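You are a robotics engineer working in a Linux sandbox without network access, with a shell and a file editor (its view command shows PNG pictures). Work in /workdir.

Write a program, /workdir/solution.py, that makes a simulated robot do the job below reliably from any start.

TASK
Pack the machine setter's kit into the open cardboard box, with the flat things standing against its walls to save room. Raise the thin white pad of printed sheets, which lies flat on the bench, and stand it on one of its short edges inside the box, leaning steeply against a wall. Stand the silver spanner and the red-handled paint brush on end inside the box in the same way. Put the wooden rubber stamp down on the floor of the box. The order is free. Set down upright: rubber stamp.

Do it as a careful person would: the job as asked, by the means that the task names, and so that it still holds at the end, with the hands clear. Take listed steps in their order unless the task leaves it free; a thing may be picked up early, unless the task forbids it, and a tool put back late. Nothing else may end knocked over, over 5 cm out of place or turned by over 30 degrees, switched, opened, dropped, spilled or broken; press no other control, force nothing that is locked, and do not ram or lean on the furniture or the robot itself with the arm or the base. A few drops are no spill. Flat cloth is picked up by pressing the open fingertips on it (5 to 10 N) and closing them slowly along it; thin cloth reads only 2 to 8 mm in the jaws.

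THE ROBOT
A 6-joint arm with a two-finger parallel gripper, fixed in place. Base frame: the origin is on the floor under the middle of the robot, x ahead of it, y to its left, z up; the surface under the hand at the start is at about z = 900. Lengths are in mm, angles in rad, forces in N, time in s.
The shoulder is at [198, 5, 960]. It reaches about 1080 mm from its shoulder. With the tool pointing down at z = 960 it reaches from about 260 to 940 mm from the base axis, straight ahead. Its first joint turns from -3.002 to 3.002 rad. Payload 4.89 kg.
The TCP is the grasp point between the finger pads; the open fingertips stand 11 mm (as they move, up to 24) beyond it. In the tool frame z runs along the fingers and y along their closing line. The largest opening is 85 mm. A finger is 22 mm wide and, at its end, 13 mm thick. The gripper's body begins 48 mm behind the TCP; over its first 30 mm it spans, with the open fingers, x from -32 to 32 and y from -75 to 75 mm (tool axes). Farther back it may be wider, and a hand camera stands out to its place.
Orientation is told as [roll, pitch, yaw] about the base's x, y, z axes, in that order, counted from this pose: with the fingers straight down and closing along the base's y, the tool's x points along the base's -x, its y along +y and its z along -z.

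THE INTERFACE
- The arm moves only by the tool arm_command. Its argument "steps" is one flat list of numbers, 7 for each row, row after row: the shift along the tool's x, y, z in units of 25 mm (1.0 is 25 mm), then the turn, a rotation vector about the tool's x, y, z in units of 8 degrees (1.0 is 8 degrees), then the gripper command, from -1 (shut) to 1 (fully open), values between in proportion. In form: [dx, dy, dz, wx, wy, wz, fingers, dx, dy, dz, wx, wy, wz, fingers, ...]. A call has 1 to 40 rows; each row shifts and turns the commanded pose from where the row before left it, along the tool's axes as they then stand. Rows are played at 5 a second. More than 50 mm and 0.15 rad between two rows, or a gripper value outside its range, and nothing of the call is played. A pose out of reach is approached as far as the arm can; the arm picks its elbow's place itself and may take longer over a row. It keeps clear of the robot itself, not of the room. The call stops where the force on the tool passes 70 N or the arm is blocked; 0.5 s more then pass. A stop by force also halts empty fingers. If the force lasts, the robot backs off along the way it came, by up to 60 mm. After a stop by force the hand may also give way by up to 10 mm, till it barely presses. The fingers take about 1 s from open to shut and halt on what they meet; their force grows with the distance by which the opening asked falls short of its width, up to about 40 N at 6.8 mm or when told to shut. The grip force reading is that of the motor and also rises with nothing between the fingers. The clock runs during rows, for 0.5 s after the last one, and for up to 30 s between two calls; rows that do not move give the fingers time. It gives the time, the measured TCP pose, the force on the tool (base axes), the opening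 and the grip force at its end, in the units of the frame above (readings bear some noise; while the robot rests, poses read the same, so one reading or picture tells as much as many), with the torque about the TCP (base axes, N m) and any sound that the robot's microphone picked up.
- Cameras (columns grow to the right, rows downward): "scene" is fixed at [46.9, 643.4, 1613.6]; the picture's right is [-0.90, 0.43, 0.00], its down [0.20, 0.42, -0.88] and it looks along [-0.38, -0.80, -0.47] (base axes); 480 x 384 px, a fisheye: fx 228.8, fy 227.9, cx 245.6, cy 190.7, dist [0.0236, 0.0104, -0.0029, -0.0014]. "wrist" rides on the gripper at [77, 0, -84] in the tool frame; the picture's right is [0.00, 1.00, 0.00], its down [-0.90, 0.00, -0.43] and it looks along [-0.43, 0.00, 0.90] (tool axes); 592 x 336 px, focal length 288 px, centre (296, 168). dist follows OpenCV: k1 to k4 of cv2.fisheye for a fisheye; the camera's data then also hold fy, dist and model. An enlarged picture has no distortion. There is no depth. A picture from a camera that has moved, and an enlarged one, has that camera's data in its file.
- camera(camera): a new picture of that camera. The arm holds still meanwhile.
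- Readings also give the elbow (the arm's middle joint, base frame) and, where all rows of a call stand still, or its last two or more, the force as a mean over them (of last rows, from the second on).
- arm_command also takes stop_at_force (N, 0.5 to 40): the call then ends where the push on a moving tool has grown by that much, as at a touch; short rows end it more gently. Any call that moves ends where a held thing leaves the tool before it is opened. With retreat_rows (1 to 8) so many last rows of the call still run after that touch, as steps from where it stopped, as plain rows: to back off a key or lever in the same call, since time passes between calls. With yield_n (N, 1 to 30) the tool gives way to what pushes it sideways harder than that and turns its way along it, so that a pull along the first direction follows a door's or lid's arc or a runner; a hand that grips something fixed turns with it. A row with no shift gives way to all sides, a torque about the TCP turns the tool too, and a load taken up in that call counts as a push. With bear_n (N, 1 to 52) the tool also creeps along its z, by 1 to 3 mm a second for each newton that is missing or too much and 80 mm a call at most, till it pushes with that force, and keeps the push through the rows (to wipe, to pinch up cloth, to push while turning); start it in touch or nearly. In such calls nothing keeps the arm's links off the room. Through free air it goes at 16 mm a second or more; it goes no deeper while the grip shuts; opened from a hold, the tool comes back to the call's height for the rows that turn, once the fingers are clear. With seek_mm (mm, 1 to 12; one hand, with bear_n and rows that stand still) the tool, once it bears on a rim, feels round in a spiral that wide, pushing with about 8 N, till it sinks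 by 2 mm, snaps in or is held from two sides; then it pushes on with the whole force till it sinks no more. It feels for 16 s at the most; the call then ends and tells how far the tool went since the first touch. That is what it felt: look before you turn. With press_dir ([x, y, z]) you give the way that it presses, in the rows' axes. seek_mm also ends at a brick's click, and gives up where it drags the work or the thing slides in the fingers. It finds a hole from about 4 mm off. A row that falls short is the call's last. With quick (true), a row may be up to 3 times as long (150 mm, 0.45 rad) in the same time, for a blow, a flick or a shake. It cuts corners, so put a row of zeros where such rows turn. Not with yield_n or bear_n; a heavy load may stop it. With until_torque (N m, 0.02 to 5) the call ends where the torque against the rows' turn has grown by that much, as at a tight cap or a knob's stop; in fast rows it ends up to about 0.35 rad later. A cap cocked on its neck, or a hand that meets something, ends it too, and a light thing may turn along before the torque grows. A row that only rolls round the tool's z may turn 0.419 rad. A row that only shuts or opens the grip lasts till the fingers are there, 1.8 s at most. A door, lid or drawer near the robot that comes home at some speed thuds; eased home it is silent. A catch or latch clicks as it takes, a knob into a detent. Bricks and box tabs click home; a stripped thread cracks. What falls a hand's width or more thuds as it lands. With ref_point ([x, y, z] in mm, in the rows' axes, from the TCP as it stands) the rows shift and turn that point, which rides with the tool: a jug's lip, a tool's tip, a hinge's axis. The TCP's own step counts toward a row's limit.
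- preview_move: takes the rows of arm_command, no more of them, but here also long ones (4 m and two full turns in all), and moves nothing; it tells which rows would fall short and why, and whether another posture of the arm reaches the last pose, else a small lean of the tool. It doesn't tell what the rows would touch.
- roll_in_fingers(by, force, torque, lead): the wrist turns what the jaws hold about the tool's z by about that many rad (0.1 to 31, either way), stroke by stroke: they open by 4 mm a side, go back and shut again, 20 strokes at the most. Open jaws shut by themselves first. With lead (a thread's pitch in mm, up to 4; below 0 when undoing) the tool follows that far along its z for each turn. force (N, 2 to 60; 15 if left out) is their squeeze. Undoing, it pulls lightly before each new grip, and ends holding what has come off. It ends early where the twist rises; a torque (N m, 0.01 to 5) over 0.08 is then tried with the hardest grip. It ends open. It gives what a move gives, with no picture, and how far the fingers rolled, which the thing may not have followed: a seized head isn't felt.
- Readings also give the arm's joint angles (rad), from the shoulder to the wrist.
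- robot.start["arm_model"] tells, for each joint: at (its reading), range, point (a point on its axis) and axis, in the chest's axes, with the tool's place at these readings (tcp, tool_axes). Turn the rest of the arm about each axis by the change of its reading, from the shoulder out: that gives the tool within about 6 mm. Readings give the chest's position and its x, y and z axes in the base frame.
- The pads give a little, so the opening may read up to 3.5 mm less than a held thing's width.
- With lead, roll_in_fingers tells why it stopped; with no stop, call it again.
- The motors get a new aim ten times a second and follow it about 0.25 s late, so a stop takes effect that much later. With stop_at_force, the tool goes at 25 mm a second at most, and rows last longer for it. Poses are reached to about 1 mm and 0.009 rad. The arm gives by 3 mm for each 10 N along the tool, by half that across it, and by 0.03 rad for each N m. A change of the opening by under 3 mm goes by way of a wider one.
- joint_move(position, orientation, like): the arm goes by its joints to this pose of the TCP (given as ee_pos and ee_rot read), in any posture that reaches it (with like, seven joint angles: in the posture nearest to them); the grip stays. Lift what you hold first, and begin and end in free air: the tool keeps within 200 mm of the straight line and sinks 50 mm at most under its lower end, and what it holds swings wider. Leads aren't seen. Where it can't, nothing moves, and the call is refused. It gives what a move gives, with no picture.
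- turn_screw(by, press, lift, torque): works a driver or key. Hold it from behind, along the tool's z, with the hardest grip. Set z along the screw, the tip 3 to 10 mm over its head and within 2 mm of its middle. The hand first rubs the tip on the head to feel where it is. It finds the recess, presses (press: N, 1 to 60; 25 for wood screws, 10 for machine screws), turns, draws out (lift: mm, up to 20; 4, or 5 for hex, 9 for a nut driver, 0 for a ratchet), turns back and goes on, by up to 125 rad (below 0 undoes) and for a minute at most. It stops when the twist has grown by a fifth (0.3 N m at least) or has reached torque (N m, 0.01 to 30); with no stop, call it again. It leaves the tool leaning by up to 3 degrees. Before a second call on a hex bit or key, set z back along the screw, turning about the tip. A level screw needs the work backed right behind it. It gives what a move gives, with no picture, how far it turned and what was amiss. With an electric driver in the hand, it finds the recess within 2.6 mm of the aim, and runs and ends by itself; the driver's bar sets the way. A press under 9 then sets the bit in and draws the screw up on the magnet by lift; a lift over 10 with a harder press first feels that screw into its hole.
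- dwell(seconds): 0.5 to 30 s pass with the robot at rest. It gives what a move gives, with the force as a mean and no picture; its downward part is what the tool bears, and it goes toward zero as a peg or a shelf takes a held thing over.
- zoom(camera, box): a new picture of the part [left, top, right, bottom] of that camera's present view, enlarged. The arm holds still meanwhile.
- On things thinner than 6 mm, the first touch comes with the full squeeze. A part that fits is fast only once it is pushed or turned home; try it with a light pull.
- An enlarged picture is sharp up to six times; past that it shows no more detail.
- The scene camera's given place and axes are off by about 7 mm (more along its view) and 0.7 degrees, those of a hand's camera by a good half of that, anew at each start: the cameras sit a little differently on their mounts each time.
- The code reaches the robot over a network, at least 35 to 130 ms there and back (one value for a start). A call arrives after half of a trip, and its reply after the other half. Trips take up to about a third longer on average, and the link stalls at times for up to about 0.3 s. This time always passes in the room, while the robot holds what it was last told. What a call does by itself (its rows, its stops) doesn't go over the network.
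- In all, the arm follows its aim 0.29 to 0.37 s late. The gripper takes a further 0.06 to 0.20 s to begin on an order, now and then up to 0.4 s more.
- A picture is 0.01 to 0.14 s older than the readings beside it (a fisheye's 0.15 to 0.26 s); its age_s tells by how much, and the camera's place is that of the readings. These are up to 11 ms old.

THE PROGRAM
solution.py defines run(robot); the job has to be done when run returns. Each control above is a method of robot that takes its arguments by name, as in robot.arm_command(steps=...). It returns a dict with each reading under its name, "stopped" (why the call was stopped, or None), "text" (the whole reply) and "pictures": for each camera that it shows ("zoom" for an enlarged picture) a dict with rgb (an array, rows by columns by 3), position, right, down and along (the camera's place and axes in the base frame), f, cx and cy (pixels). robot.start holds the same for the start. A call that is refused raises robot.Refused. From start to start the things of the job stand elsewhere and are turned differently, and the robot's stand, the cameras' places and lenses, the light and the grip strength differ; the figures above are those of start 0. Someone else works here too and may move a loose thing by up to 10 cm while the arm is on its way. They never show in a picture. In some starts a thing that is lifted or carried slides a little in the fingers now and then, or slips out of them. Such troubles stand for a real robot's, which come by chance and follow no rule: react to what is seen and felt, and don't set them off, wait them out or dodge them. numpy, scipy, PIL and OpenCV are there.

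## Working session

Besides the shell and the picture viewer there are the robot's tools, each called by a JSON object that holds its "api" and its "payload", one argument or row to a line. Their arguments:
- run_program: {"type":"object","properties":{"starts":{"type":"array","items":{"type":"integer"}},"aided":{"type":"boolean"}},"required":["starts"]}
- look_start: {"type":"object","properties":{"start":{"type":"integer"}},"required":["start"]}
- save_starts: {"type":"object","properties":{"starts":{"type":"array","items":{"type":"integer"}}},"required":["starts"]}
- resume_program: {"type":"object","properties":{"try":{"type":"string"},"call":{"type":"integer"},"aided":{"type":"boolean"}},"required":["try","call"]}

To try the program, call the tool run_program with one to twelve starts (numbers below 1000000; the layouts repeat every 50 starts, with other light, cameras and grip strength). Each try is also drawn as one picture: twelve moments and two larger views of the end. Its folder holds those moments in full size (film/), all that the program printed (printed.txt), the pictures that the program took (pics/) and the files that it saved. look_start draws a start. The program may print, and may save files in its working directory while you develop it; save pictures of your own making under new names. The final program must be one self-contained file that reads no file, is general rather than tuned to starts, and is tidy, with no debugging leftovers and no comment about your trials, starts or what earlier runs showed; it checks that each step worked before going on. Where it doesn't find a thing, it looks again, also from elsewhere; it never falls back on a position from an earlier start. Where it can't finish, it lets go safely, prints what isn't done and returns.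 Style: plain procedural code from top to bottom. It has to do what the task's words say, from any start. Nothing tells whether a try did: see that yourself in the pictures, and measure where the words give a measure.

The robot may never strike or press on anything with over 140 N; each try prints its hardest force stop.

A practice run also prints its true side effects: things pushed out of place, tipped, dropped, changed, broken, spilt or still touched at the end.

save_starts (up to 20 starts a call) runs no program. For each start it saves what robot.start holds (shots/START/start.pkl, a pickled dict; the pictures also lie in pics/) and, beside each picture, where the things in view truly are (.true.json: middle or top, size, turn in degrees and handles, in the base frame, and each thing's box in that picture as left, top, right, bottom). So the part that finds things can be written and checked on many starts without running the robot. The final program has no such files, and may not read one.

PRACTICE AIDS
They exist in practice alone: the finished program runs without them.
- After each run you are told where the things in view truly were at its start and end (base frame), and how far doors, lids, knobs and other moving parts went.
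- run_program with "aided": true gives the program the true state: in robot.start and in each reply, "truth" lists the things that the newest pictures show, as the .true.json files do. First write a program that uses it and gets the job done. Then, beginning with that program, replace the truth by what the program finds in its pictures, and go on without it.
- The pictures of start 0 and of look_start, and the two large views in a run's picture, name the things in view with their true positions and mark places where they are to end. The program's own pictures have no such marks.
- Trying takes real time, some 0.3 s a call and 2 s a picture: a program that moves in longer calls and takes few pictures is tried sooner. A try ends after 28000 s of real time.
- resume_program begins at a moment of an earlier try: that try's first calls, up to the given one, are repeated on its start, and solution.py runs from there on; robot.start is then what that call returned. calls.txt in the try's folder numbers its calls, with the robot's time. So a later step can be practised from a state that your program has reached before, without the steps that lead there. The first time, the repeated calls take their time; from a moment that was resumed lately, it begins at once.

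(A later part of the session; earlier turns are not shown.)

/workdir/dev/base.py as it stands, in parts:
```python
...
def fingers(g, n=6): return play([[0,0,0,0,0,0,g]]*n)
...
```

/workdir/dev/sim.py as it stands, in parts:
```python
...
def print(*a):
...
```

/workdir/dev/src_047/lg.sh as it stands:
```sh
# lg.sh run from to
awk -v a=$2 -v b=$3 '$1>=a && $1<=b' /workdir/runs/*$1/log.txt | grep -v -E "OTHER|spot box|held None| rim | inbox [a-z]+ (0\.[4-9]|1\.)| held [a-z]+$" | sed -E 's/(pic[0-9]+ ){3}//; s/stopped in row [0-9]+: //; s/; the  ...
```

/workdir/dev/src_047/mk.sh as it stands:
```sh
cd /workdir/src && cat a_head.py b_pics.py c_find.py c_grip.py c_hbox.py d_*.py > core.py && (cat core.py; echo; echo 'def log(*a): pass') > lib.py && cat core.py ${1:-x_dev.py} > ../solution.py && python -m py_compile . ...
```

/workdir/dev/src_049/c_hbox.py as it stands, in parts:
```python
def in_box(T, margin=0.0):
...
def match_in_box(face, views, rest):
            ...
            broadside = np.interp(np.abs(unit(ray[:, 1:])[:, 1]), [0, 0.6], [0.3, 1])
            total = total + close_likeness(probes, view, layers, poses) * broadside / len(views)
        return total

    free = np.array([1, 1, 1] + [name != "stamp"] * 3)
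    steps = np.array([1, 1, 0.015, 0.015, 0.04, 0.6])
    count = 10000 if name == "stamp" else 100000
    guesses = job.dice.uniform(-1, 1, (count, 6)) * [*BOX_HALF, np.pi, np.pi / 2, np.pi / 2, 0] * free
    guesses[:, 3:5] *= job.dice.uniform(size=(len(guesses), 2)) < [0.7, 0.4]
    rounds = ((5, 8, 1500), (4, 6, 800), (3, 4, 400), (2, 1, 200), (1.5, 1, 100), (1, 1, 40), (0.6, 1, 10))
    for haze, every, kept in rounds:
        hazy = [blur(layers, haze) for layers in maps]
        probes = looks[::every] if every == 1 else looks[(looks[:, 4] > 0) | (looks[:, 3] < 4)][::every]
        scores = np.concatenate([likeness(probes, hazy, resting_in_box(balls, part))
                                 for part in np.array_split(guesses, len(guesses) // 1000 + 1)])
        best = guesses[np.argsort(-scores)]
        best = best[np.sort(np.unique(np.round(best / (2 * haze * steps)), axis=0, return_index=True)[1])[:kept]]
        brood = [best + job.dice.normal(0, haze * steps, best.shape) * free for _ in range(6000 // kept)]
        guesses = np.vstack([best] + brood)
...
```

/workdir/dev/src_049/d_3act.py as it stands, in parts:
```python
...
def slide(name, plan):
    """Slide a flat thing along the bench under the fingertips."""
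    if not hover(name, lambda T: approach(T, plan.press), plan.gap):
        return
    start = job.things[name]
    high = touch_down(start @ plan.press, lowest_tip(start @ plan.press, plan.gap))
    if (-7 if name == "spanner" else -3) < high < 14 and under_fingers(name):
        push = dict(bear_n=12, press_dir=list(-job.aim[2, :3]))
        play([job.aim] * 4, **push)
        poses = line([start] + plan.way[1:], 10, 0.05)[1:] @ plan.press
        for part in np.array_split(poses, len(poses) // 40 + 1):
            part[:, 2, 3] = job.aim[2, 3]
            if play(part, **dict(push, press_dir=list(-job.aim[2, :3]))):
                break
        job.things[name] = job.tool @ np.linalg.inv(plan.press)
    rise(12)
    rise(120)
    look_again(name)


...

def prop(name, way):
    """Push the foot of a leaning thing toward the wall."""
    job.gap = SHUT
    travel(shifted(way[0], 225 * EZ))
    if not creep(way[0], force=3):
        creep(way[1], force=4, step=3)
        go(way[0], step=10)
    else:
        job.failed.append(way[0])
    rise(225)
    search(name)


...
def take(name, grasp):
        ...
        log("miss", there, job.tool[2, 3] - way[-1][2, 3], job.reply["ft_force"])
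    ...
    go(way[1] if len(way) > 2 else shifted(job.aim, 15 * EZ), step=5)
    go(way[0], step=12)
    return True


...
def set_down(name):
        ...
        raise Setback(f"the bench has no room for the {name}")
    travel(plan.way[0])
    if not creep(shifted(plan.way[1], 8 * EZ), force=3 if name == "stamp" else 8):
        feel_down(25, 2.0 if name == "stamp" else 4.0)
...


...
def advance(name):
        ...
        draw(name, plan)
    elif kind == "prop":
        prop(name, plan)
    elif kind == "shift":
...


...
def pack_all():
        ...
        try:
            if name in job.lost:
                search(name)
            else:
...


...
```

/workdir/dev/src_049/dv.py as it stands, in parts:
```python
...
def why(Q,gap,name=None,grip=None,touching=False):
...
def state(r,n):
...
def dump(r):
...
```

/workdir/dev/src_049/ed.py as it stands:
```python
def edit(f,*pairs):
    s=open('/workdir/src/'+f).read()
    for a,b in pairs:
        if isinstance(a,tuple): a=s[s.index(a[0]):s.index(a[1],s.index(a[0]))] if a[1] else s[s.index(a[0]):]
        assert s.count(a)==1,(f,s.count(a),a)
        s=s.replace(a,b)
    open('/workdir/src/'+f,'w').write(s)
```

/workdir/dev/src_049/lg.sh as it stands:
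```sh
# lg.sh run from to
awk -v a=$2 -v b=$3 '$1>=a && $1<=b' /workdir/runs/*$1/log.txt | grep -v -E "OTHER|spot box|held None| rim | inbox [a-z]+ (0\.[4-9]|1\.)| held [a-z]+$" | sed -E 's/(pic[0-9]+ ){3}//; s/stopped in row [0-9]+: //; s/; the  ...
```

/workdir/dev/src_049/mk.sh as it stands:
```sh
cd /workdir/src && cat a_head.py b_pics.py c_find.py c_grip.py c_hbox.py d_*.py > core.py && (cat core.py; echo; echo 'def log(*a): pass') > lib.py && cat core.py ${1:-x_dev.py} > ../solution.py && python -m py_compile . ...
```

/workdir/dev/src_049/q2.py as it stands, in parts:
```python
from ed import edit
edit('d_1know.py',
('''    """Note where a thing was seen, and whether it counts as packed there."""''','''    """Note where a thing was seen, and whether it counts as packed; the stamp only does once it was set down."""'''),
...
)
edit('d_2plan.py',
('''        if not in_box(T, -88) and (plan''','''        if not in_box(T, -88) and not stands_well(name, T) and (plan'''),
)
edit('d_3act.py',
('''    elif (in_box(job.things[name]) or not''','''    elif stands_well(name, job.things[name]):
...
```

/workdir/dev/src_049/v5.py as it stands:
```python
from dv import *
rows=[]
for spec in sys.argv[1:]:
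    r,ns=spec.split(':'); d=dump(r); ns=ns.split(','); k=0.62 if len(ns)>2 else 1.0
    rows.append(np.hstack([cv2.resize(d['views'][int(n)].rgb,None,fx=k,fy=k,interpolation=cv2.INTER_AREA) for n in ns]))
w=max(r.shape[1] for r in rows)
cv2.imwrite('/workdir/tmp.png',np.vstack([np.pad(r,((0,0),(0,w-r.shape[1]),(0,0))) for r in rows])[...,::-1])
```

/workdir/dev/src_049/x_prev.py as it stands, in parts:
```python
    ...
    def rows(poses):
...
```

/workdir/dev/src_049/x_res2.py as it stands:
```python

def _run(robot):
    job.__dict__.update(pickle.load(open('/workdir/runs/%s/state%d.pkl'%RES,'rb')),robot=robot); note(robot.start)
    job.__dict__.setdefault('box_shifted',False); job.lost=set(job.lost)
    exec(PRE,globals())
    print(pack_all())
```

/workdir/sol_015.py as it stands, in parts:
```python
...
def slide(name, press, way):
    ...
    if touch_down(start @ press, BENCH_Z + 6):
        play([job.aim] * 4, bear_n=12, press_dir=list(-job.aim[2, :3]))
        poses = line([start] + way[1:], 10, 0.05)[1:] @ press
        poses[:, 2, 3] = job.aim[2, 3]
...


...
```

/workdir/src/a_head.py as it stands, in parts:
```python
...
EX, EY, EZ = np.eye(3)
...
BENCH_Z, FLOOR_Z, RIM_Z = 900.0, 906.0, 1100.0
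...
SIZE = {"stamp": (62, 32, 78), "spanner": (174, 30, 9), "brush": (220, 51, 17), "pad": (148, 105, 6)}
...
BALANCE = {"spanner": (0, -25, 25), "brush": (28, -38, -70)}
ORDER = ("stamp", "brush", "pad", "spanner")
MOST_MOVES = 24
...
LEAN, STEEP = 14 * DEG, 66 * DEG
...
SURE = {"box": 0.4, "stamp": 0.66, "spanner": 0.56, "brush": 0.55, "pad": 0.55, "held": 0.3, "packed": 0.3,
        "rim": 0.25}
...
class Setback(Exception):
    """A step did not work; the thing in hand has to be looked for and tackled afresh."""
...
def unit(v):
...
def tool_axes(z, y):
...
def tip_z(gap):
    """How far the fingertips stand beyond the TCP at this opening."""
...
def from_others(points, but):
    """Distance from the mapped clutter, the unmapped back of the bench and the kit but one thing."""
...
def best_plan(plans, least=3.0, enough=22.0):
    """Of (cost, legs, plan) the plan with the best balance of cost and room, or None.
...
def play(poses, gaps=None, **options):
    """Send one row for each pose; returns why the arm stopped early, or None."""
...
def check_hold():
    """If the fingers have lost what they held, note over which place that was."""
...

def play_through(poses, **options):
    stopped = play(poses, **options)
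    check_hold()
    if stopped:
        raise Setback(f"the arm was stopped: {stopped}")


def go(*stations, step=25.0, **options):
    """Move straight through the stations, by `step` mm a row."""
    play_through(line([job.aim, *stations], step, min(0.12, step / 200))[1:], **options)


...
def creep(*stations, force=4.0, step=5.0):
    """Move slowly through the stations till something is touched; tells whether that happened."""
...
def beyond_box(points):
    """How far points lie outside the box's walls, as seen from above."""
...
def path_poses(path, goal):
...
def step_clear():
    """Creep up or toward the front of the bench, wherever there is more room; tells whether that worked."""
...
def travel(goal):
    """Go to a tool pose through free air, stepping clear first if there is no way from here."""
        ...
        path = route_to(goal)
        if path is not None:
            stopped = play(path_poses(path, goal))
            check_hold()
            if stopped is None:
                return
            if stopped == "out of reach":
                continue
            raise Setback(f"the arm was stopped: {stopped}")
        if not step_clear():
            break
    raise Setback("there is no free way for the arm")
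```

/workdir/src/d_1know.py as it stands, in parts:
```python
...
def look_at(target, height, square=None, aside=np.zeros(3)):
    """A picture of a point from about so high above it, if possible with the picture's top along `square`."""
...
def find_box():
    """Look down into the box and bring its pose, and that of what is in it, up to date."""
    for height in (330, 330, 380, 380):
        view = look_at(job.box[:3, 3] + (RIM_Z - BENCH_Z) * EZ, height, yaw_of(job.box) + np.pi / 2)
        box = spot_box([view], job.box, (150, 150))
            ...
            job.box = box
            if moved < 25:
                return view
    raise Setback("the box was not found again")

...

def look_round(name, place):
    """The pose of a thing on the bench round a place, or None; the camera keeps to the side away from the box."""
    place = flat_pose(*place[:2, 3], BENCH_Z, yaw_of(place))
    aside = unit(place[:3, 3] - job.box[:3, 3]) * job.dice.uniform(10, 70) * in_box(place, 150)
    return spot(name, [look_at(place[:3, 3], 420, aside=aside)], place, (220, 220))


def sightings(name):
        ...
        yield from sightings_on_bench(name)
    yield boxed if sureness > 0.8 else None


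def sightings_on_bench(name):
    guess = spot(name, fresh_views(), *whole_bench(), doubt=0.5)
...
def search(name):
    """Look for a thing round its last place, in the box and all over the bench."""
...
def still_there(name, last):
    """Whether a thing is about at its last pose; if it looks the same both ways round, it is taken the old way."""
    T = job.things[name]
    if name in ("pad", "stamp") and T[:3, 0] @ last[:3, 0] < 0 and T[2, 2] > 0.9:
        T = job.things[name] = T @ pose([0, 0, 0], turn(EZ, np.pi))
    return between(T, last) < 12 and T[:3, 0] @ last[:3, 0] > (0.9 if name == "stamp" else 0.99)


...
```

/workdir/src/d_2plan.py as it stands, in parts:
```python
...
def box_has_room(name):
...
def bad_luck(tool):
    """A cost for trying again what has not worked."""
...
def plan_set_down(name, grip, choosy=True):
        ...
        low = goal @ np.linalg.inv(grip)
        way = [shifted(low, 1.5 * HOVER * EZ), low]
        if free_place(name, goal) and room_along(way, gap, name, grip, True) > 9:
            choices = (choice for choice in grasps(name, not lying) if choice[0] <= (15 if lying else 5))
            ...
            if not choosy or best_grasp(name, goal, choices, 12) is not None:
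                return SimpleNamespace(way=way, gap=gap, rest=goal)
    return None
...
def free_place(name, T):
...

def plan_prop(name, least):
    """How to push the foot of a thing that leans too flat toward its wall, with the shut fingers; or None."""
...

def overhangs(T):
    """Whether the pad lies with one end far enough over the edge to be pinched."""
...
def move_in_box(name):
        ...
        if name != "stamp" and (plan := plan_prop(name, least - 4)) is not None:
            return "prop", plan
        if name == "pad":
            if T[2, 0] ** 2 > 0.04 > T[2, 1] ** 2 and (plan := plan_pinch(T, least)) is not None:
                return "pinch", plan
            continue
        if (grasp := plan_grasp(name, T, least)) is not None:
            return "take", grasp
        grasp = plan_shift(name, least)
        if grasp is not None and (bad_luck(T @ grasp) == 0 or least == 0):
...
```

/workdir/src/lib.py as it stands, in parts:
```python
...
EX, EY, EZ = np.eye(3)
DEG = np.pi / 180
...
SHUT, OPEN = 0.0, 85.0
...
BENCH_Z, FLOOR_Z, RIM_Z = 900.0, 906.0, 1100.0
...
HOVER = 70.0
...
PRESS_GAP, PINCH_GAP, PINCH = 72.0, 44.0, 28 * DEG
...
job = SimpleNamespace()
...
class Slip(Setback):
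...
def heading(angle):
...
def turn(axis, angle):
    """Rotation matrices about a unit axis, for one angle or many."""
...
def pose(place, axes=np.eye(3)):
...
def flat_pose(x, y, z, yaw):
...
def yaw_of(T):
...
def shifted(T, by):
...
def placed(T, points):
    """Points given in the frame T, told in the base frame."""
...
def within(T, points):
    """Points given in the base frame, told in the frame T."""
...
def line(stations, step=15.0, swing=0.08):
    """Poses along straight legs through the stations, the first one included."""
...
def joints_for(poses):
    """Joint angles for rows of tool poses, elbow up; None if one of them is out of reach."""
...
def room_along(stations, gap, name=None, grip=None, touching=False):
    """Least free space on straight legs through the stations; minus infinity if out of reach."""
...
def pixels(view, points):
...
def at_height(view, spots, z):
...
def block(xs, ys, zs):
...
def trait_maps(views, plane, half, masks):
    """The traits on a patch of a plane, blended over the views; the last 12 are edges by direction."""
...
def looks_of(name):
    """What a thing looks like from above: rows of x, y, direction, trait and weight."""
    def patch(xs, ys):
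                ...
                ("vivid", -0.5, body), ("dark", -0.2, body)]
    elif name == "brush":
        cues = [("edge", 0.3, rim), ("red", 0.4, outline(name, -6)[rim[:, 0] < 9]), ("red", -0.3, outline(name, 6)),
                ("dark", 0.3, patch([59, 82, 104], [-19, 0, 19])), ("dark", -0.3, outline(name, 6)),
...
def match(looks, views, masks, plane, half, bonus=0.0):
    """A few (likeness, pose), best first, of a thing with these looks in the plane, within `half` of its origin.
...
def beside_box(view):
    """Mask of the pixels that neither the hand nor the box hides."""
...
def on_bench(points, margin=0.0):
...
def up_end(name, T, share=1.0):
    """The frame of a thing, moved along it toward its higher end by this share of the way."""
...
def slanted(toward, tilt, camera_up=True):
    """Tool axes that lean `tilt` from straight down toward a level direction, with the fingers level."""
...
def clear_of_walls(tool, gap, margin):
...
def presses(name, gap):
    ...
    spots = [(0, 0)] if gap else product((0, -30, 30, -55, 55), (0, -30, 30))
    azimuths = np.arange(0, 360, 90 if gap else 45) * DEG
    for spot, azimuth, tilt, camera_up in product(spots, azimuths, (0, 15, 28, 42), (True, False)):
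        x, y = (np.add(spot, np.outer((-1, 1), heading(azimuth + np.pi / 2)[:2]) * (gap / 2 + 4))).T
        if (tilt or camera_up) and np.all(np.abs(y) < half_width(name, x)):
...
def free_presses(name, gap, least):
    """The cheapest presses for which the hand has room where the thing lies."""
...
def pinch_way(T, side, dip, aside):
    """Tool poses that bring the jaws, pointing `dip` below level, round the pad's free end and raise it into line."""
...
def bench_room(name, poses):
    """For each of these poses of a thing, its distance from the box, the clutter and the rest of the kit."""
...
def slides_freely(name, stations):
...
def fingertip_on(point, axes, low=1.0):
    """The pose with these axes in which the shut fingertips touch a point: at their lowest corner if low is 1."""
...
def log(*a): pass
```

```bash
cd /workdir/src; cat > t51.py <<'E'
from dv import *
from lib import *
state(sys.argv[1],sys.argv[2]); name=sys.argv[3]; T=job.things[name]
res=[]; t0=time.time()
for x,tilt,az,spin in product((-55,0,55),(15,28,42,55),np.arange(24)*15,np.arange(8)*45):
    axes=slanted(heading(az*DEG),tilt*DEG)@turn(EZ,spin*DEG)
    p=fingertip_on(np.array([x,0,1.]),axes)
    if clear_of_walls(T@p,SHUT,-3): res.append((room_along([T@p,shifted(T@p,HOVER*EZ)],SHUT,name,None,True),x,tilt,az,spin,p))
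print(len(res),time.time()-t0)
res.sort(key=lambda r:-r[0])
for r in res[:25]: print(round(r[0]),*r[1:5],why(joints_for(line([T@r[5],shifted(T@r[5],HOVER*EZ)])),SHUT,name,None,True))
E
python t51.py 049_start346 270 spanner; python v5.py 049_start346:$(sh lg.sh 049_start346 0 3000 200 | grep "spot spanner" | tail -1 | sed 's/.*pic//')
```

```text
259 1.9548649787902832
5 0 55 75 135 bench 5 row 0/6 [  0.  63. -44.  13.] at [368. 123.  18.] total 5
5 0 55 75 225 bench 5 row 0/6 [  0. -63. -44.  13.] at [272. 114.  18.] total 5
5 0 55 90 225 bench 5 row 0/6 [  0. -63. -44.  13.] at [256.  98.  18.] total 5
5 0 55 90 135 bench 5 row 0/6 [  0.  63. -44.  13.] at [346. 131.  18.] total 5
5 0 55 90 315 bench 5 row 0/6 [  0. -63. -44.  13.] at [346. 131.  18.] total 5
3 0 55 90 45 bench 5 row 0/6 [  0.  63. -44.  13.] at [256.  98.  18.] total 3
2 0 55 90 0 other 2 row 1/6 [  0. -63. -44.  13.] at [369. 113.  67.] total 2
2 0 55 75 315 other 2 row 0/6 [ 82.   0. -97.  22.] at [382. 109. 132.] total 2
-1 -55 55 105 135 other -1 row 0/6 [  0.  63. -44.  13.] at [375. 152.  18.] total -1
-2 0 55 105 0 box -2 row 0/6 link24 at [134.  78. 108.] total -2
-3 0 55 105 135 box -3 row 0/6 [  0. -63. -44.  13.] at [280.  40.  91.] total -3
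-3 0 55 105 45 box -3 row 0/6 link24 at [131.  75. 108.] total -3
-3 0 55 105 225 box -3 row 0/6 link24 at [131.  75. 108.] total -3
-5 0 55 60 45 other 1 row 0/6 [  0. -63. -86.  13.] at [377.  94. 115.] total -5
-5 0 55 105 180 bench -5 row 0/6 [ 82.   0. -97.  22.] at [246. 159.  17.] total -5
-5 0 55 90 180 bench -5 row 0/6 [ 82.   0. -97.  22.] at [278. 176.  17.] total -5
-5 -55 42 105 90 box -5 row 0/6 link24 at [194.  67. 164.] total -5
-5 -55 42 105 270 box -5 row 0/6 link24 at [194.  67. 164.] total -5
-9 -55 42 90 90 other -9 row 0/6 [  0. -20. -80.  32.] at [361. 111. 100.] total -9
-9 0 42 75 0 other -9 row 1/6 [  0. -63. -86.  13.] at [383. 115. 109.] total -9
-9 0 42 75 180 other -9 row 1/6 [  0.  63. -86.  13.] at [383. 115. 109.] total -9
-9 -55 55 90 45 other -9 row 0/6 [  0. -63. -72.  13.] at [401. 121. 107.] total -9
-9 -55 55 90 225 other -9 row 0/6 [  0.  63. -72.  13.] at [401. 121. 107.] total -9
-10 -55 42 105 45 box -10 row 0/6 link24 at [193.  62. 167.] total -10
-10 -55 42 105 225 box -10 row 0/6 link24 at [193.  62. 167.] total -10
```

View /workdir/tmp.png

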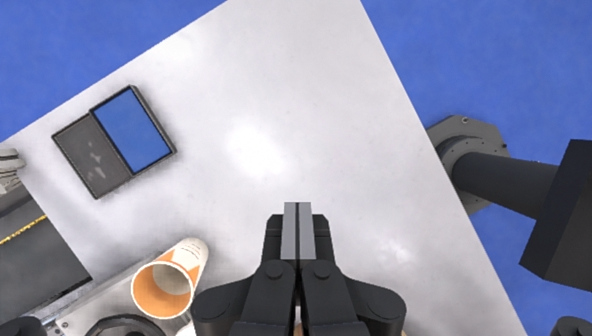

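```bash
cd /workdir/src; PYTHONPATH=. python - <<'E'
from ed import edit
edit('d_2plan.py',('''    azimuths = np.arange(0, 360, 90 if gap else 45) * DEG
    for spot, azimuth, tilt, camera_up in product(spots, azimuths, (0, 15, 28, 42), (True, False)):
''','''    azimuths, tilts = np.arange(0, 360, 90 if gap else 22.5) * DEG, (0, 15, 28, 42) + (54,) * (gap == SHUT)
    for spot, azimuth, tilt, camera_up in product(spots, azimuths, tilts, (True, False)):
'''))
E
sh mk.sh; python t30.py 049_start346 270 spanner; cat > t52.py <<'E'
from dv import *
from lib import *
state(sys.argv[1],sys.argv[2]); name=sys.argv[3]; T=job.things[name]
pressing=free_presses(name,SHUT,-3); print(len(pressing))
goals = np.array([shifted(T, far * heading(k * np.pi / 8)) for far in (30, 60, 100, 150) for k in range(16)])
goals = np.concatenate([[T], goals[on_bench(goals[:, :3, 3], 60)]])
depth = within(job.bench, goals[:, :3, 3])[:, 0]
worth = np.minimum(bench_room(name, goals), 70) - np.abs(depth - 120) / 4
for k in np.argsort(-worth):
    if worth[k] > worth[0] + 5 and slides_freely(name, [T, goals[k]]):
        rs=[]
        for c,press in pressing:
            st=list(line([T,goals[k]]) @ press) + [shifted(goals[k] @ press, 130 * EZ)]
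            rs.append((room_along(st,SHUT,name,None,True),why(joints_for(line(st)),SHUT,name,None,True)))
        print(within(job.bench,goals[k][:3,3]).round(),round(worth[k]-worth[0]),max(rs)[1])
E
python t52.py 049_start346 270 spanner
```

```text
thing [-170.   54.    4.] [[0.29, -0.96, 0.0], [0.96, 0.29, 0.0], [0.0, 0.0, 1.0]] {'pad', 'brush'}
slide 5.853604078292847
12
[269. 183.   4.] 81 box 13 row 0/21 link24 at [145.  88. 137.] total 13
[188. 102.   4.] 71 box 11 row 0/21 [  0.  20. -26.  12.] at [245.  50.  44.] total 11
[256. 115.   4.] 67 box 13 row 0/17 link24 at [145.  88. 137.] total 13
[234.  83.   4.] 61 box 13 row 0/17 link24 at [145.  88. 137.] total 13
[327. 195.   4.] 44 box 13 row 0/21 link24 at [145.  88. 137.] total 13
[284.  87.   4.] 43 box 13 row 0/15 link24 at [145.  88. 137.] total 13
[288. 137.   4.] 43 box 13 row 0/17 link24 at [145.  88. 137.] total 13
[221. 151.   4.] 39 box 13 row 0/21 link24 at [145.  88. 137.] total 13
[271.  68.   4.] 34 box 13 row 0/16 link24 at [145.  88. 137.] total 13
[327. 145.   4.] 26 box 13 row 0/17 link24 at [145.  88. 137.] total 13
[304. 100.   4.] 22 box 13 row 0/14 link24 at [145.  88. 137.] total 13
[305.  66.   4.] 22 box 13 row 0/13 link24 at [145.  88. 137.] total 13
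[315.  72.   4.] 16 box 13 row 0/12 link24 at [145.  88. 137.] total 13
[299.  56.   4.] 14 box 13 row 0/12 link24 at [145.  88. 137.] total 13
[327.  75.   4.] 13 box 13 row 0/13 link24 at [145.  88. 137.] total 13
[327. 105.   4.] 12 box 13 row 0/15 link24 at [145.  88. 137.] total 13
[338.  72.   4.] 10 box 13 row 0/13 link24 at [145.  88. 137.] total 13
[350. 100.   4.] 7 box 13 row 0/16 link24 at [145.  88. 137.] total 13
[348.  66.   4.] 7 other 12 row 4/13 [  0. -63. -44.  13.] at [362. 123.  69.] total 12
```

```bash
cd /workdir/src; PYTHONPATH=. python - <<'E'
from ed import edit
edit('c_find.py',('''    elif name == "brush":
        cues = [("edge", 0.3, rim), ("red", 0.4''','''    elif name == "spanner edge":
        xs, ends = range(-84, 85, 4), patch([-108, -100, 100, 108], [-4, 4])
        cues = [("edge", 0.5, block(xs, (-2.5, 2.5), [np.pi / 2])), ("shade", 0.25, patch(xs, [0])),
                ("busy", 0.25, patch(xs, [0])), ("busy", -0.5, patch(xs, (-17, -12, 12, 17))), ("busy", -0.5, ends),
                ("vivid", -0.5, patch(xs, (-8, 0, 8))), ("dark", -0.3, patch(xs, (-8, 0, 8)))]
    elif name == "brush":
        cues = [("edge", 0.3, rim), ("red", 0.4'''))
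E
sh mk.sh; cat > t53.py <<'E'
from dv import *
from lib import *
out=[]
for r in sys.argv[1:]:
    d=dump(r); job.__dict__.update(d['job']); job.held=None
    vs=[v for v in d['views'] if v.box is not None and not v.held]
    if '353' not in r: vs=vs[::2]
    else: vs=[v for v in vs if v.n>=64 and (v.n<92 or v.n in(98,116,122))]
    for v in vs:
        job.box=v.box; c=at_height(v,np.array([[296,130.]]),BENCH_Z)[0]
        if np.linalg.norm(c-v.pose[:3,3])>700: continue
        l,T=match(looks_of('spanner edge'),[v],[beside_box(v)],flat_pose(*c[:2],BENCH_Z+14,0),(220,220))[0]
        t=v.tr.get('spanner'); e=np.linalg.norm(T[:2,3]-t['centre'][:2]) if t else 999
        if '353' in r: print(r,v.n,round(l,2),round(e),t and (t['tilt'],round((np.degrees(yaw_of(T))-t['yaw']+90)%180-90,1)))
        else: out.append((round(l,2),r,v.n,round(e),t and t['tilt']))
out.sort(reverse=True); print(len(out),'true',[o[0] for o in out if o[3]<25][:12]); print([o for o in out if o[3]>=25][:12])
E
export OMP_NUM_THREADS=1 OPENBLAS_NUM_THREADS=1; (timeout 550 python t53.py 049_start353 049_start343 049_start344 049_start345 049_start346 > /tmp/a.txt 2>&1 &  timeout 550 python t53.py 049_start347 049_start348 049_start349 049_start351 049_start352 049_start354 047_start219 047_start267 > /tmp/b.txt 2>&1; wait); cat /tmp/a.txt /tmp/b.txt
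```

```text
049_start353 64 0.43 3 (90, np.float64(3.9))
049_start353 65 0.39 13 (90, np.float64(2.4))
049_start353 66 0.35 12 (90, np.float64(2.0))
049_start353 67 0.25 250 (90, np.float64(-34.7))
049_start353 68 0.34 297 (90, np.float64(-33.9))
049_start353 69 0.29 231 (90, np.float64(-34.3))
049_start353 70 0.48 281 (90, np.float64(-34.2))
049_start353 71 0.35 233 (90, np.float64(-31.7))
049_start353 72 0.37 423 (90, np.float64(-33.9))
049_start353 73 0.45 422 (90, np.float64(-33.4))
049_start353 74 0.43 519 (90, np.float64(57.8))
049_start353 75 0.34 497 (90, np.float64(-30.5))
049_start353 76 0.43 551 (90, np.float64(57.6))
049_start353 77 0.36 472 (90, np.float64(-33.6))
049_start353 78 0.43 553 (90, np.float64(58.2))
049_start353 79 0.37 344 (90, np.float64(-33.7))
049_start353 80 0.37 361 (90, np.float64(59.8))
049_start353 81 0.42 3 (90, np.float64(-1.3))
049_start353 82 0.4 5 (90, np.float64(5.0))
049_start353 83 0.45 10 (90, np.float64(4.7))
049_start353 84 0.48 501 (90, np.float64(55.9))
049_start353 85 0.33 490 (90, np.float64(-32.7))
049_start353 86 0.5 689 (90, np.float64(57.0))
049_start353 87 0.5 794 (90, np.float64(59.1))
049_start353 88 0.34 592 (90, np.float64(-33.8))
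049_start353 89 0.48 794 (90, np.float64(58.9))
049_start353 90 0.51 542 (90, np.float64(55.1))
049_start353 91 0.45 4 (90, np.float64(2.5))
049_start353 98 0.34 290 (90, np.float64(-33.8))
049_start353 116 0.47 2 (90, np.float64(2.3))
049_start353 122 0.47 198 (90, np.float64(-34.4))
132 true [np.float64(0.55), np.float64(0.46), np.float64(0.45), np.float64(0.37), np.float64(0.37), np.float64(0.33), np.float64(0.26)]
[(np.float64(0.8), '049_start345', 36, 228, 1), (np.float64(0.76), '049_start343', 21, 349, 1), (np.float64(0.7), '049_start345', 38, 174, 1), (np.float64(0.64), '049_start343', 27, 468, 1), (np.float64(0.62), '049_start346', 22, 584, 1), (np.float64(0.62), '049_start343', 33, 25, 1), (np.float64(0.6), '049_start346', 212, 447, 1), (np.float64(0.6), '049_start345', 21, 260, 1), (np.float64(0.59), '049_start346', 44, 301, 1), (np.float64(0.59), '049_start345', 16, 427, 1), (np.float64(0.58), '049_start346', 46, 315, 1), (np.float64(0.58), '049_start346', 28, 491, 1)]
211 true [np.float64(0.55), np.float64(0.52), np.float64(0.51), np.float64(0.51), np.float64(0.49), np.float64(0.49), np.float64(0.45), np.float64(0.45), np.float64(0.44), np.float64(0.44), np.float64(0.44), np.float64(0.43)]
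[(np.float64(0.77), '049_start352', 67, 207, 1), (np.float64(0.77), '049_start349', 71, 276, 1), (np.float64(0.76), '049_start349', 73, 291, 1), (np.float64(0.72), '049_start347', 19, 518, 1), (np.float64(0.71), '047_start219', 27, 608, 1), (np.float64(0.7), '047_start219', 19, 606, 1), (np.float64(0.65), '049_start351', 65, 231, 1), (np.float64(0.63), '049_start351', 67, 233, 1), (np.float64(0.63), '049_start349', 91, 220, 1), (np.float64(0.61), '049_start352', 30, 518, 1), (np.float64(0.61), '049_start348', 24, 543, 1), (np.float64(0.61), '047_start267', 17, 1486, 1)]
```

```bash
cd /workdir/src; cat > t54.py <<'E'
from dv import *
from lib import *
d=dump('049_start353'); job.__dict__.update(d['job']); job.held=None; rows=[]
for n in (64,65,70,81,83,91,98,116):
    v=d['views'][n]; job.box=v.box; t=v.tr['spanner']
    m=trait_maps([v],flat_pose(*t['centre'][:2],914,t['yaw']*DEG),(130,40),[beside_box(v)])
    x,y=np.meshgrid(np.arange(-130,131.5,1.5),np.arange(-40,41.5,1.5)); sp=pixels(v,placed(flat_pose(*t['centre'][:2],914,t['yaw']*DEG),np.dstack([x,y,0*x]))).astype(np.float32)
    im=cv2.remap(v.rgb,sp,None,cv2.INTER_LINEAR)[:m.shape[1],:m.shape[2],::-1]
    g=lambda a:np.dstack([np.uint8(np.clip(a,0,1)*255)]*3)
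    rows.append(np.hstack([im,g(m[0]),g(m[4]),g(m[9]),g(m[8]),g(m[3]),g(m[10+6])]))
cv2.imwrite('/workdir/tmp.png',np.vstack(rows))
E
python t54.py
```

```text
(no output)
```

View /workdir/tmp.png

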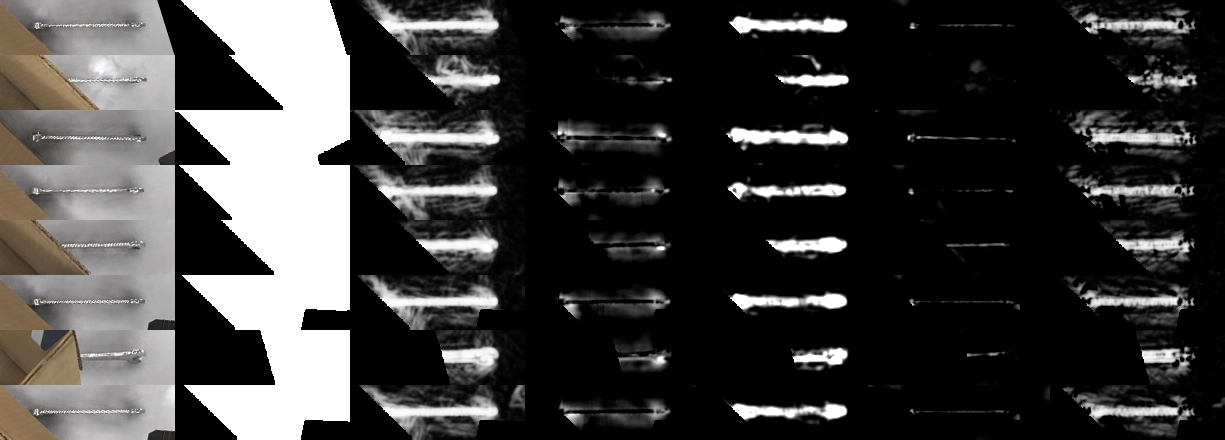

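```bash
cd /workdir/src; PYTHONPATH=. python - <<'E'
s=open('c_find.py').read()
a=s.index('    elif name == "spanner edge":'); b=s.index('    elif name == "brush":\n        cues = [("edge", 0.3, rim)')
s=s[:a]+'''    elif name == "spanner edge":
        xs, ends = range(-84, 85, 6), patch([-108, -100, 100, 108], [-4, 0, 4])
        band = patch(xs, (-14, -7, 0, 7, 14))
        cues = [("ink", 0.85, patch(xs, (-2.5, 2.5))), ("pale", 0.15, patch(xs, [0])), ("ink", -0.7, ends),
                ("ink", -1.0, patch(xs, (-17, -12, 12, 17))), ("vivid", -1.0, band), ("dark", -1.0, band)]
'''+s[b:]
open('c_find.py','w').write(s)
E
sh mk.sh; sed -i "s/out.append((round(l,2)/out.append((round(float(l),2)/" t53.py
export OMP_NUM_THREADS=1 OPENBLAS_NUM_THREADS=1; (timeout 550 python t53.py 049_start353 049_start343 049_start344 049_start345 049_start346 > /tmp/a.txt 2>&1 &  timeout 550 python t53.py 049_start347 049_start348 049_start349 049_start351 049_start352 049_start354 047_start219 047_start267 > /tmp/b.txt 2>&1; wait); cat /tmp/a.txt /tmp/b.txt | sed 's/049_start353//; s/np.float64//' | tr '\n' ';'
```

```text
 64 0.76 5 (90, (0.5)); 65 0.78 7 (90, (-0.2)); 66 0.51 20 (90, (-0.4)); 67 0.38 384 (90, (-33.4)); 68 0.28 277 (90, (77.3)); 69 0.48 354 (90, (-33.7)); 70 0.73 4 (90, (1.7)); 71 0.49 6 (90, (-1.4)); 72 0.28 515 (90, (-37.1)); 73 0.7 542 (90, (-33.2)); 74 0.53 522 (90, (53.5)); 75 0.79 537 (90, (54.5)); 76 0.74 539 (90, (55.1)); 77 0.33 521 (90, (44.5)); 78 0.76 540 (90, (55.9)); 79 0.74 4 (90, (0.1)); 80 0.76 319 (90, (-33.1)); 81 0.69 4 (90, (0.1)); 82 0.75 7 (90, (1.6)); 83 0.74 5 (90, (-0.1)); 84 0.39 409 (90, (-34.1)); 85 0.04 324 (90, (-28.6)); 86 0.53 565 (90, (-31.1)); 87 0.47 653 (90, (56.3)); 88 0.58 541 (90, (-35.0)); 89 0.38 743 (90, (-33.1)); 90 0.76 541 (90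, (54.8)); 91 0.7 3 (90, (0.1)); 98 0.5 11 (90, (-2.8)); 116 0.66 4 (90, (0.4)); 122 0.76 2 (90, (1.2));132 true [0.71, 0.7, 0.67, 0.5, 0.46, 0.43, 0.39, 0.39, 0.38, 0.36, 0.36, 0.35];[(0.85, '049_start345', 38, 191, 1), (0.83, '049_start346', 152, 644, 1), (0.83, '049_start346', 126, 645, 1), (0.83, '049_start345', 36, 227, 1), (0.82, '049_start346', 108, 645, 1), (0.82, '049_start346', 82, 640, 1), (0.81, '049_start346', 196, 642, 1), (0.81, '049_start346', 170, 640, 1), (0.81, '049_start346', 110, 547, 1), (0.8, '049_start346', 34, 317, 1), (0.79, '049_start346', 46, 320, 1), (0.79, '049_start343', 38, 235, 1)];211 true [0.72, 0.67, 0.63, 0.62, 0.62, 0.59, 0.59, 0.58, 0.56, 0.52, 0.51, 0.49];[(0.85, '049_start348', 22, 355, 1), (0.84, '049_start348', 160, 681, 76), (0.83, '049_start351', 65, 251, 1), (0.82, '049_start352', 67, 227, 1), (0.82, '049_start349', 91, 240, 1), (0.81, '049_start348', 136, 677, 76), (0.81, '049_start348', 20, 356, 1), (0.8, '047_start267', 23, 490, 1), (0.79, '049_start349', 76, 343, 1), (0.79, '049_start348', 158, 681, 76), (0.77, '049_start351', 67, 256, 1), (0.77, '049_start349', 89, 220, 1)];
```

```bash
cd /workdir/src; PYTHONPATH=. python - <<'E'
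from ed import edit
edit('d_1know.py',('''def look_round(name, place):
    """The pose of a thing on the bench round a place, or None; the camera keeps to the side away from the box."""
    place = flat_pose(*place[:2, 3], BENCH_Z, yaw_of(place))
    aside = unit(place[:3, 3] - job.box[:3, 3]) * job.dice.uniform(10, 70) * in_box(place, 150)
    return spot(name, [look_at(place[:3, 3], 420, aside=aside)], place, (220, 220))
''','''def view_round(place):
    """A picture of the bench round a place; the camera keeps to the side away from the box."""
    point = np.array([*place[:2, 3], BENCH_Z])
    return look_at(point, 420, aside=unit(point - job.box[:3, 3]) * job.dice.uniform(10, 70) * in_box(place, 150))


def look_round(name, place):
    """The pose of a thing on the bench round a place, or None."""
    return spot(name, [view_round(place)], place, (220, 220))


def spanner_on_edge(place):
    """The pose of the spanner if it stands on its thin edge round a place, or None."""
    view, plane = view_round(place), flat_pose(*place[:2, 3], BENCH_Z + 13, yaw_of(place))
    for likeness, T in match(looks_of("spanner edge"), [view], [beside_box(view)], plane, (220, 220)):
        line_of = placed(T, block(range(-80, 81, 20), [0], [0]))
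        log("edge", likeness, T)
        if likeness > SURE["spanner"] and on_bench(line_of, 15).all() and from_others(line_of, "spanner").min() > 8:
            return T @ pose([0, 0, 0], turn(EX, np.pi / 2))
    return None
'''),('''    yield boxed if sureness > 0.8 else None
''','''    yield boxed if sureness > 0.8 else None
    if name == "spanner" and last is not None:
        yield spanner_on_edge(last)
'''),('''    """Look down into the box and bring its pose, and that of what is in it, up to date."""
''','''    """Look down into the box and bring its pose, and that of what is in it, up to date."""
    job.lost.add("box")
'''),('''            if moved < 25:
                return view''','''            if moved < 25:
                job.lost.discard("box")
                return view'''))
edit('d_2plan.py',('''def overhangs(T):''','''def plan_topple(name, least):
    """How to push over a thing that stands on its thin edge on the bench, with the shut fingers; or None."""
    T, plans = job.things[name], []
    for side, x, tilt, azimuth in product((1, -1), (0, -40, 40), (0, 15, 30, 45), np.arange(8) * np.pi / 4):
        axes = slanted(heading(azimuth), tilt * DEG)
        start, end = (fingertip_on(placed(T, [[x, 0, side * by]])[0], axes) for by in (-32, 20))
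        legs = [([shifted(start, 225 * EZ), start, end], SHUT, name, None, True)]
        plans.append((tilt / 5 + abs(x) / 10 + bad_luck(start), legs, [start, end]))
    return best_plan(plans, least)


def overhangs(T):'''),('''    T = job.things[name]
    for least, dearest in ((10, 8), (4, np.inf), (-3, np.inf)) if box_has_room(name) else ():
''','''    T = job.things[name]
    if name == "spanner" and abs(T[2, 2]) < 0.5:
        return (plan := plan_topple(name, 3)) and ("push", plan)
    for least, dearest in ((10, 8), (4, np.inf), (-3, np.inf)) if box_has_room(name) else ():
'''),('''            return "prop", plan''','''            return "push", plan'''))
edit('d_3act.py',('''def prop(name, way):
    """Push the foot of a leaning thing toward the wall."""''','''def push(name, way):
    """Give a thing a sideways push with the shut fingers."""'''),('''    elif kind == "prop":
        prop(name, plan)''','''    elif kind == "push":
        push(name, plan)'''),('''        push = dict(bear_n=12, press_dir=list(-job.aim[2, :3]))
        play([job.aim] * 4, **push)
''','''        play([job.aim] * 4, bear_n=12, press_dir=list(-job.aim[2, :3]))
'''),('''            if play(part, **dict(push, press_dir=list(-job.aim[2, :3]))):''','''            if play(part, bear_n=12, press_dir=list(-job.aim[2, :3])):'''),
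('''    go(way[0], step=12)
    return True''','''    go(way[0] if len(way) > 2 else shifted(way[-1], LIFT[name] * EZ), step=12)
    return True'''),
('''    travel(plan.way[0])
    if not creep(shifted(plan.way[1], 8 * EZ), force=3 if''','''    travel(shifted(plan.low, 1.5 * LIFT[name] * EZ))
    if not creep(shifted(plan.low, 8 * EZ), force=3 if'''),
('''            if name in job.lost:
                search(name)''','''            if "box" in job.lost:
                find_box()
            elif name in job.lost:
                search(name)'''))
edit('d_2plan.py',('''        way = [shifted(low, 1.5 * HOVER * EZ), low]
        if free_place(name, goal) and room_along(way, gap, name, grip, True) > 9:''','''        if free_place(name, goal) and room_along([shifted(low, 1.5 * HOVER * EZ), low], gap, name, grip, True) > 9:'''),('SimpleNamespace(way=way, gap=gap, rest=goal)','SimpleNamespace(low=low, gap=gap, rest=goal)'))
edit('a_head.py',('''ORDER = (''','''LIFT = {"stamp": 32.0, "spanner": 70.0, "brush": 70.0}
ORDER = ('''),('''def play_through(poses, **options):
    stopped = play(poses, **options)
    check_hold()
    if stopped:
        raise Setback(f"the arm was stopped: {stopped}")


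def go(*stations, step=25.0, **options):
    """Move straight through the stations, by `step` mm a row."""
    play_through(line([job.aim, *stations], step, min(0.12, step / 200))[1:], **options)
''','''def check_move(stopped):
    """Give up a step in which the arm ran into something; that may have been the box, in a new place."""
    check_hold()
    if stopped:
        job.lost.add("box")
        raise Setback(f"the arm was stopped: {stopped}")


def go(*stations, step=25.0):
    """Move straight through the stations, by `step` mm a row."""
    check_move(play(line([job.aim, *stations], step, min(0.12, step / 200))[1:]))
'''),('''        if path is not None:
            stopped = play(path_poses(path, goal))
            check_hold()
            if stopped is None:
                return
            if stopped == "out of reach":
                continue
            raise Setback(f"the arm was stopped: {stopped}")
        if not step_clear():
            break
''','''        if path is None and not step_clear():
            break
        if path is not None and (stopped := play(path_poses(path, goal))) != "out of reach":
            return check_move(stopped)
        check_hold()
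'''))
edit('c_hbox.py',('''    guesses[:, 3:5] *= job.dice.uniform(size=(len(guesses), 2)) < [0.7, 0.4]
''','''    guesses[:, 3:5] *= job.dice.uniform(size=(len(guesses), 2)) < [0.7, 0.4]
    guesses[::12, 3] = np.sign(guesses[::12, 3]) * np.pi / 2
'''))
E
grep -n "play_through\|go(.*=" *.py | grep -v "^core\|^lib" | grep -v "step=[0-9]*)" ; sed -n '/^def survey_views/,$p' b_pics.py; grep -n "job.lost" a_head.py b_pics.py c_*.py d_*.py
```

```text
a_head.py:406:def go(*stations, step=25.0):
d_3act.py:179:def let_go(rest, gap, pace=3.0):
x_probe2.py:8:    def joint_go(q,n=None,**k):
x_probe2.py:19:        joint_go(Q(q1,0.85)); b0=box(); q2=0.93; joint_go(Q(q1,q2),4)
x_probe2.py:21:            q2+=0.012; st=joint_go(Q(q1,q2),2); b=box()
def survey_views(shift=0.0):
    """Pictures from a zigzag above the bench, from its left end to its right."""
    views = []
    for count, along in enumerate(np.arange(680, -640, -90) + shift):
        spot = placed(job.bench, [[240 if count % 2 else 130, along, 0]])[0] - ARM_BASE
        spot *= min(1, (790 if count % 2 else 700) / np.hypot(*spot[:2]))
        views.append(sweep_to(spot + ARM_BASE, (4 if count % 2 else -7) * DEG))
    return [view for view in views if view]
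a_head.py:394:        job.lost.add(name)
a_head.py:402:        job.lost.add("box")
c_hbox.py:30:    for name in boxed_things() - job.lost - {but}:
d_1know.py:146:    job.lost.add("box")
d_1know.py:155:                job.lost.discard("box")
d_1know.py:181:    job.lost.discard(name)
d_1know.py:258:    job.lost.add(name)
d_3act.py:273:        job.lost.add(name)
d_3act.py:315:            job.lost.add(name)
d_3act.py:333:            if "box" in job.lost:
d_3act.py:335:            elif name in job.lost:
d_3act.py:355:        job.lost = set(SIZE) - set(job.things)
```

```bash
cd /workdir/src; cat res.sh; sh res.sh 049_start352 175 "job.packed.discard('pad')" 2>&1; tail -3 ../solution.py
```

```text
# res.sh run call [python line]: build a program that goes on from that state
(cat x_dev.py x_res2.py; echo "RES=('$1',$2); PRE='''$3'''") > /tmp/x.py; sh mk.sh /tmp/x.py
    exec(PRE,globals())
    print(pack_all())
RES=('049_start352',175); PRE='''job.packed.discard('pad')'''
```

{"api": "resume_program", "payload": {
  "try": "049_start352",
  "call": 175,
  "aided": true
}}

```text
start 352: the program ran to its end; ended at 629 s after 72 calls; force stops 0; side effects: none; picture: runs/051_start352/film.png
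truly, at the start (base frame, mm): pad of moulding recipe sheets middle [432.0, 195.0, 903.0], turned 62.0 degrees; open cardboard box middle [542.0, -59.0, 1000.0], turned -165.0 degrees; spanner middle [424.0, 726.0, 904.0], turned 62.0 degrees; paint brush middle [630.0, 607.0, 908.0], turned 10.0 degrees; rubber stamp middle [528.0, -596.0, 939.0], turned -150.0 degrees; carton top [545.0, -61.0, 906.0], turned -165.0 degrees
truly, at the end (base frame, mm): pad of moulding recipe sheets middle [457.0, -78.0, 980.0], turned 86.0 degrees; open cardboard box middle [542.0, -59.0, 1000.0], turned -165.0 degrees; spanner middle [647.0, -33.0, 991.0], turned -164.0 degrees; paint brush middle [529.0, 8.0, 1014.0], turned -75.0 degrees; rubber stamp middle [548.0, -69.0, 945.0], turned -164.0 degrees; plastic cup middle [685.0, 178.0, 953.0], turned -105.0 degrees
truly, parts that move: yellow reset key slides from 0 (shut) to 3 (open) mm: -0 at the start, -0 to -0 on the way, -0 at the end; blue find part key slides from 0 (shut) to 3 (open) mm: -0 at the start, -0 to -0 on the way, -0 at the end; black forward key slides from 0 (shut) to 3 (open) mm: -0 at the start, -0 to -0 on the way, -0 at the end; kitchen scale tare button slides from 0 (shut) to 2 (open) mm: -0 at the start, -0 to -0 on the way, -0 at the end; green test key slides from 0 (shut) to 3 (open) mm: -0 at the start, -0 to -0 on the way, -0 at the end; blue air valve turns from 0 (shut) to 90 (open) degrees: 0 at the start, 0 to 0 on the way, 0 at the end; feed handwheel turns from 0 (shut) to 360 (open) degrees: -0 at the start, -0 to -0 on the way, -0 at the end; white back key slides from 0 (shut) to 3 (open) mm: -0 at the start, -0 to -0 on the way, -0 at the end
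{'pad': Setback('the hand has no room to take the pad')}
 448.2 setback pad the hand has no room to take the pad call0
 462.5 setback pad the hand has no room to take the pad call11
 484.4 setback pad the hand has no room to take the pad call22
 506.6 setback pad the hand has no room to take the pad call33
3 packed
```

```bash
cd /workdir/src; cat > t55.py <<'E'
from dv import *
from lib import *
state(sys.argv[1],sys.argv[2]); T=job.things['pad']; job.packed.discard('pad')
print(within(job.box,T[:3,3]).round(),(job.box[:3,:3].T@T[:3,:3]).round(2).T.tolist())
if T[2,0]>0: T=T@pose([0,0,0],turn(EZ,np.pi))
for side,dip,aside in product((1,-1),(85,90),(0,20,-20)):
    way=pinch_way(T,side,dip*DEG,aside)
    print(side,dip,aside,[clear_of_walls(t,PINCH_GAP,2) for t in way].count(False),why(joints_for(line(way)),PINCH_GAP,'pad',None,True),within(job.box,way[2][:3,3]).round(),(job.box[:3,:3].T@way[2][:3,2]).round(2))
E
python t55.py 049_start352 175; sh lg.sh 051_start352 0 3000 170 | head -20
```

```text
[-94.  -2.  80.] [[-0.0, -0.0, 1.0], [0.12, -0.99, -0.0], [0.99, 0.12, 0.0]]
1 85 0 6 box -18 row 19/21 [  0. -63. -44.  13.] at [  89. -111.  185.] total -18 [-77.   4. 146.] [ 0.08  0.03 -1.  ]
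1 85 20 6 box -12 row 20/21 [  0. -63. -44.  13.] at [ 78. -94. 185.] total -12 [-84.  23. 146.] [ 0.08  0.03 -1.  ]
1 85 -20 6 box -17 row 14/21 [  0. -63. -44.  13.] at [  96. -131.  196.] total -17 [-71. -15. 146.] [ 0.08  0.03 -1.  ]
1 90 0 6 box -18 row 17/21 [  0. -63. -44.  13.] at [  89. -111.  189.] total -18 [-78.   4. 145.] [ 0.  0. -1.]
1 90 20 6 box -14 row 20/21 [  0. -63. -44.  13.] at [ 81. -92. 189.] total -14 [-85.  23. 145.] [ 0.  0. -1.]
1 90 -20 6 box -13 row 15/21 [  0. -63. -44.  13.] at [  99. -128.  189.] total -13 [-71. -15. 145.] [ 0.  0. -1.]
-1 85 0 6 box -18 row 19/21 [  0.  63. -44.  13.] at [  89. -111.  185.] total -18 [-77.   4. 146.] [ 0.08  0.03 -1.  ]
-1 85 20 6 box -17 row 14/21 [  0.  63. -44.  13.] at [  96. -131.  196.] total -17 [-71. -15. 146.] [ 0.08  0.03 -1.  ]
-1 85 -20 6 box -12 row 20/21 [  0.  63. -44.  13.] at [ 78. -94. 185.] total -12 [-84.  23. 146.] [ 0.08  0.03 -1.  ]
-1 90 0 6 box -18 row 17/21 [  0.  63. -44.  13.] at [  89. -111.  189.] total -18 [-78.   4. 145.] [ 0.  0. -1.]
-1 90 20 6 box -13 row 15/21 [  0.  63. -44.  13.] at [  99. -128.  189.] total -13 [-71. -15. 145.] [ 0.  0. -1.]
-1 90 -20 6 box -14 row 20/21 [  0.  63. -44.  13.] at [ 81. -92. 189.] total -14 [-85.  23. 145.] [ 0.  0. -1.]
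 448 move pad None call0
 448 setback pad the hand has no room to take the pad call0
 462 deep pad 0.81 [455.3 -77.3 980.0 y154.7] pic4 err [ 1.5 -1.1] -38.3 tilt 90 my 90 dz 0 pic4
 462 move pad None call11
 462 setback pad the hand has no room to take the pad call11
 484 deep pad 0.82 [460.5 -75.4 980.0 y50.4] pic9 err [-4. -1.7] -142.6 tilt 90 my 90 dz 0 pic9
 484 move pad None call22
 484 setback pad the hand has no room to take the pad call22
 506 deep pad 0.82 [460.4 -76.7 980.0 y21.5] pic14 err [-3.7 -0.5] -171.5 tilt 90 my 90 dz 0 pic14
 506 move pad None call33
 506 setback pad the hand has no room to take the pad call33
 517 move spanner shift call34
 526 spot spanner 0.97 [423.9 725.8 904.5 y61.5] err [-0.2 -0. ] -0.5 tilt 1 pic15
 534 touch 0.14
 538 shut 13.70 12.60
 557 move spanner take call49
 565 MOVED spanner [424. 726. 904.] 62.00 -> [475. 687. 904.] 61.00 tilt 1 pic16
 565 spot spanner 1.00 [474.2 687.2 904.5 y60.9] err [-0.2 0.8] -0.1 tilt 1 pic16
 573 touch -0.08
 577 shut 12.80 12.60
```

```bash
cd /workdir/src; PYTHONPATH=. python - <<'E'
from ed import edit
s=open('d_2plan.py').read()
a=s.index('def plan_prop(name, least):'); b=s.index('def overhangs(T):')
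s=s[:a]+'''def plan_push(name, point, out, push, least):
    """How the tips of the shut fingers can push a thing at a point, so far in a level direction; or None."""
    plans = []
    angles = np.arange(12) * np.pi / 6
    for tilt, azimuth, spin, aside in product((6, 12, 19, 27, 35), angles, angles, (0, 7, -7)):
        axes = turn(turn(EZ, azimuth) @ out, tilt * DEG) @ tool_axes(-EZ, turn(EZ, spin) @ out)
        corners = block((-11, 11), (-13, 13), [tip_z(SHUT)]) @ axes.T
        touch = pose(point - tip_z(SHUT) * axes[:, 2] * [1, 1, 0] - corners[:, 2].min() * EZ, axes)
        touch = shifted(touch, aside * np.cross(EZ, out) - out * (np.ptp(corners @ out) / 2 + 3))
        start, end = shifted(touch, -12 * out), shifted(touch, push * out)
        if clear_of_walls(start, SHUT, least) and clear_of_walls(end, SHUT, least):
            legs = [([shifted(start, 225 * EZ), start], SHUT, None, None, True), ([start, end], SHUT, name, None, True)]
            plans.append((tilt / 5 + abs(aside) + bad_luck(start), legs, [start, end]))
    return best_plan(plans, least, 14)


def plan_prop(name, least):
    """How to push the foot of a thing that leans too flat toward its wall; or None."""
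    T = job.things[name]
    up = T[:3, 0] * np.sign(T[2, 0])
    if up[2] < np.sin(40 * DEG) or in_box(up_end(name, T), -27):
        return None
    out, foot = unit(up * [1, 1, 0]), up_end(name, T, -1)[:3, 3] * [1, 1, 0] + (FLOOR_Z + 2) * EZ
    return plan_push(name, foot, out, min(SIZE[name][0] * (up @ out - np.sin(LEAN)), 32), least)


def plan_topple(name, least):
    """How to push over a thing that stands free on an edge, in the box toward the nearer wall; or None."""
    T = job.things[name]
    facing = unit(T[:3, 2] * [1, 1, 0])
    out = max(facing, -facing, key=lambda way: beyond_box(T[:3, 3] + 120 * way))
    if in_box(T):
        return plan_push(name, up_end(name, T, 0.7)[:3, 3], out, 18, least)
    return plan_push(name, T[:3, 3], out, 22, least) or plan_push(name, T[:3, 3], -out, 22, least)


'''+s[b:]
open('d_2plan.py','w').write(s)
edit('d_2plan.py',('''                return "pinch", plan
            continue
''','''                return "pinch", plan
            if abs(T[2, 2]) < 0.08 and (plan := plan_topple(name, least)) is not None:
                return "push", plan
            continue
'''))
E
sh mk.sh; python t30.py 049_start352 175 pad;  sh res.sh 049_start352 175 "job.packed.discard('pad')"
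```

```text
thing [-94.  -2.  80.] [[-0.0, -0.0, 1.0], [0.12, -0.99, -0.0], [0.99, 0.12, 0.0]] {'stamp', 'pad', 'brush'}
push 1.3354508876800537
```

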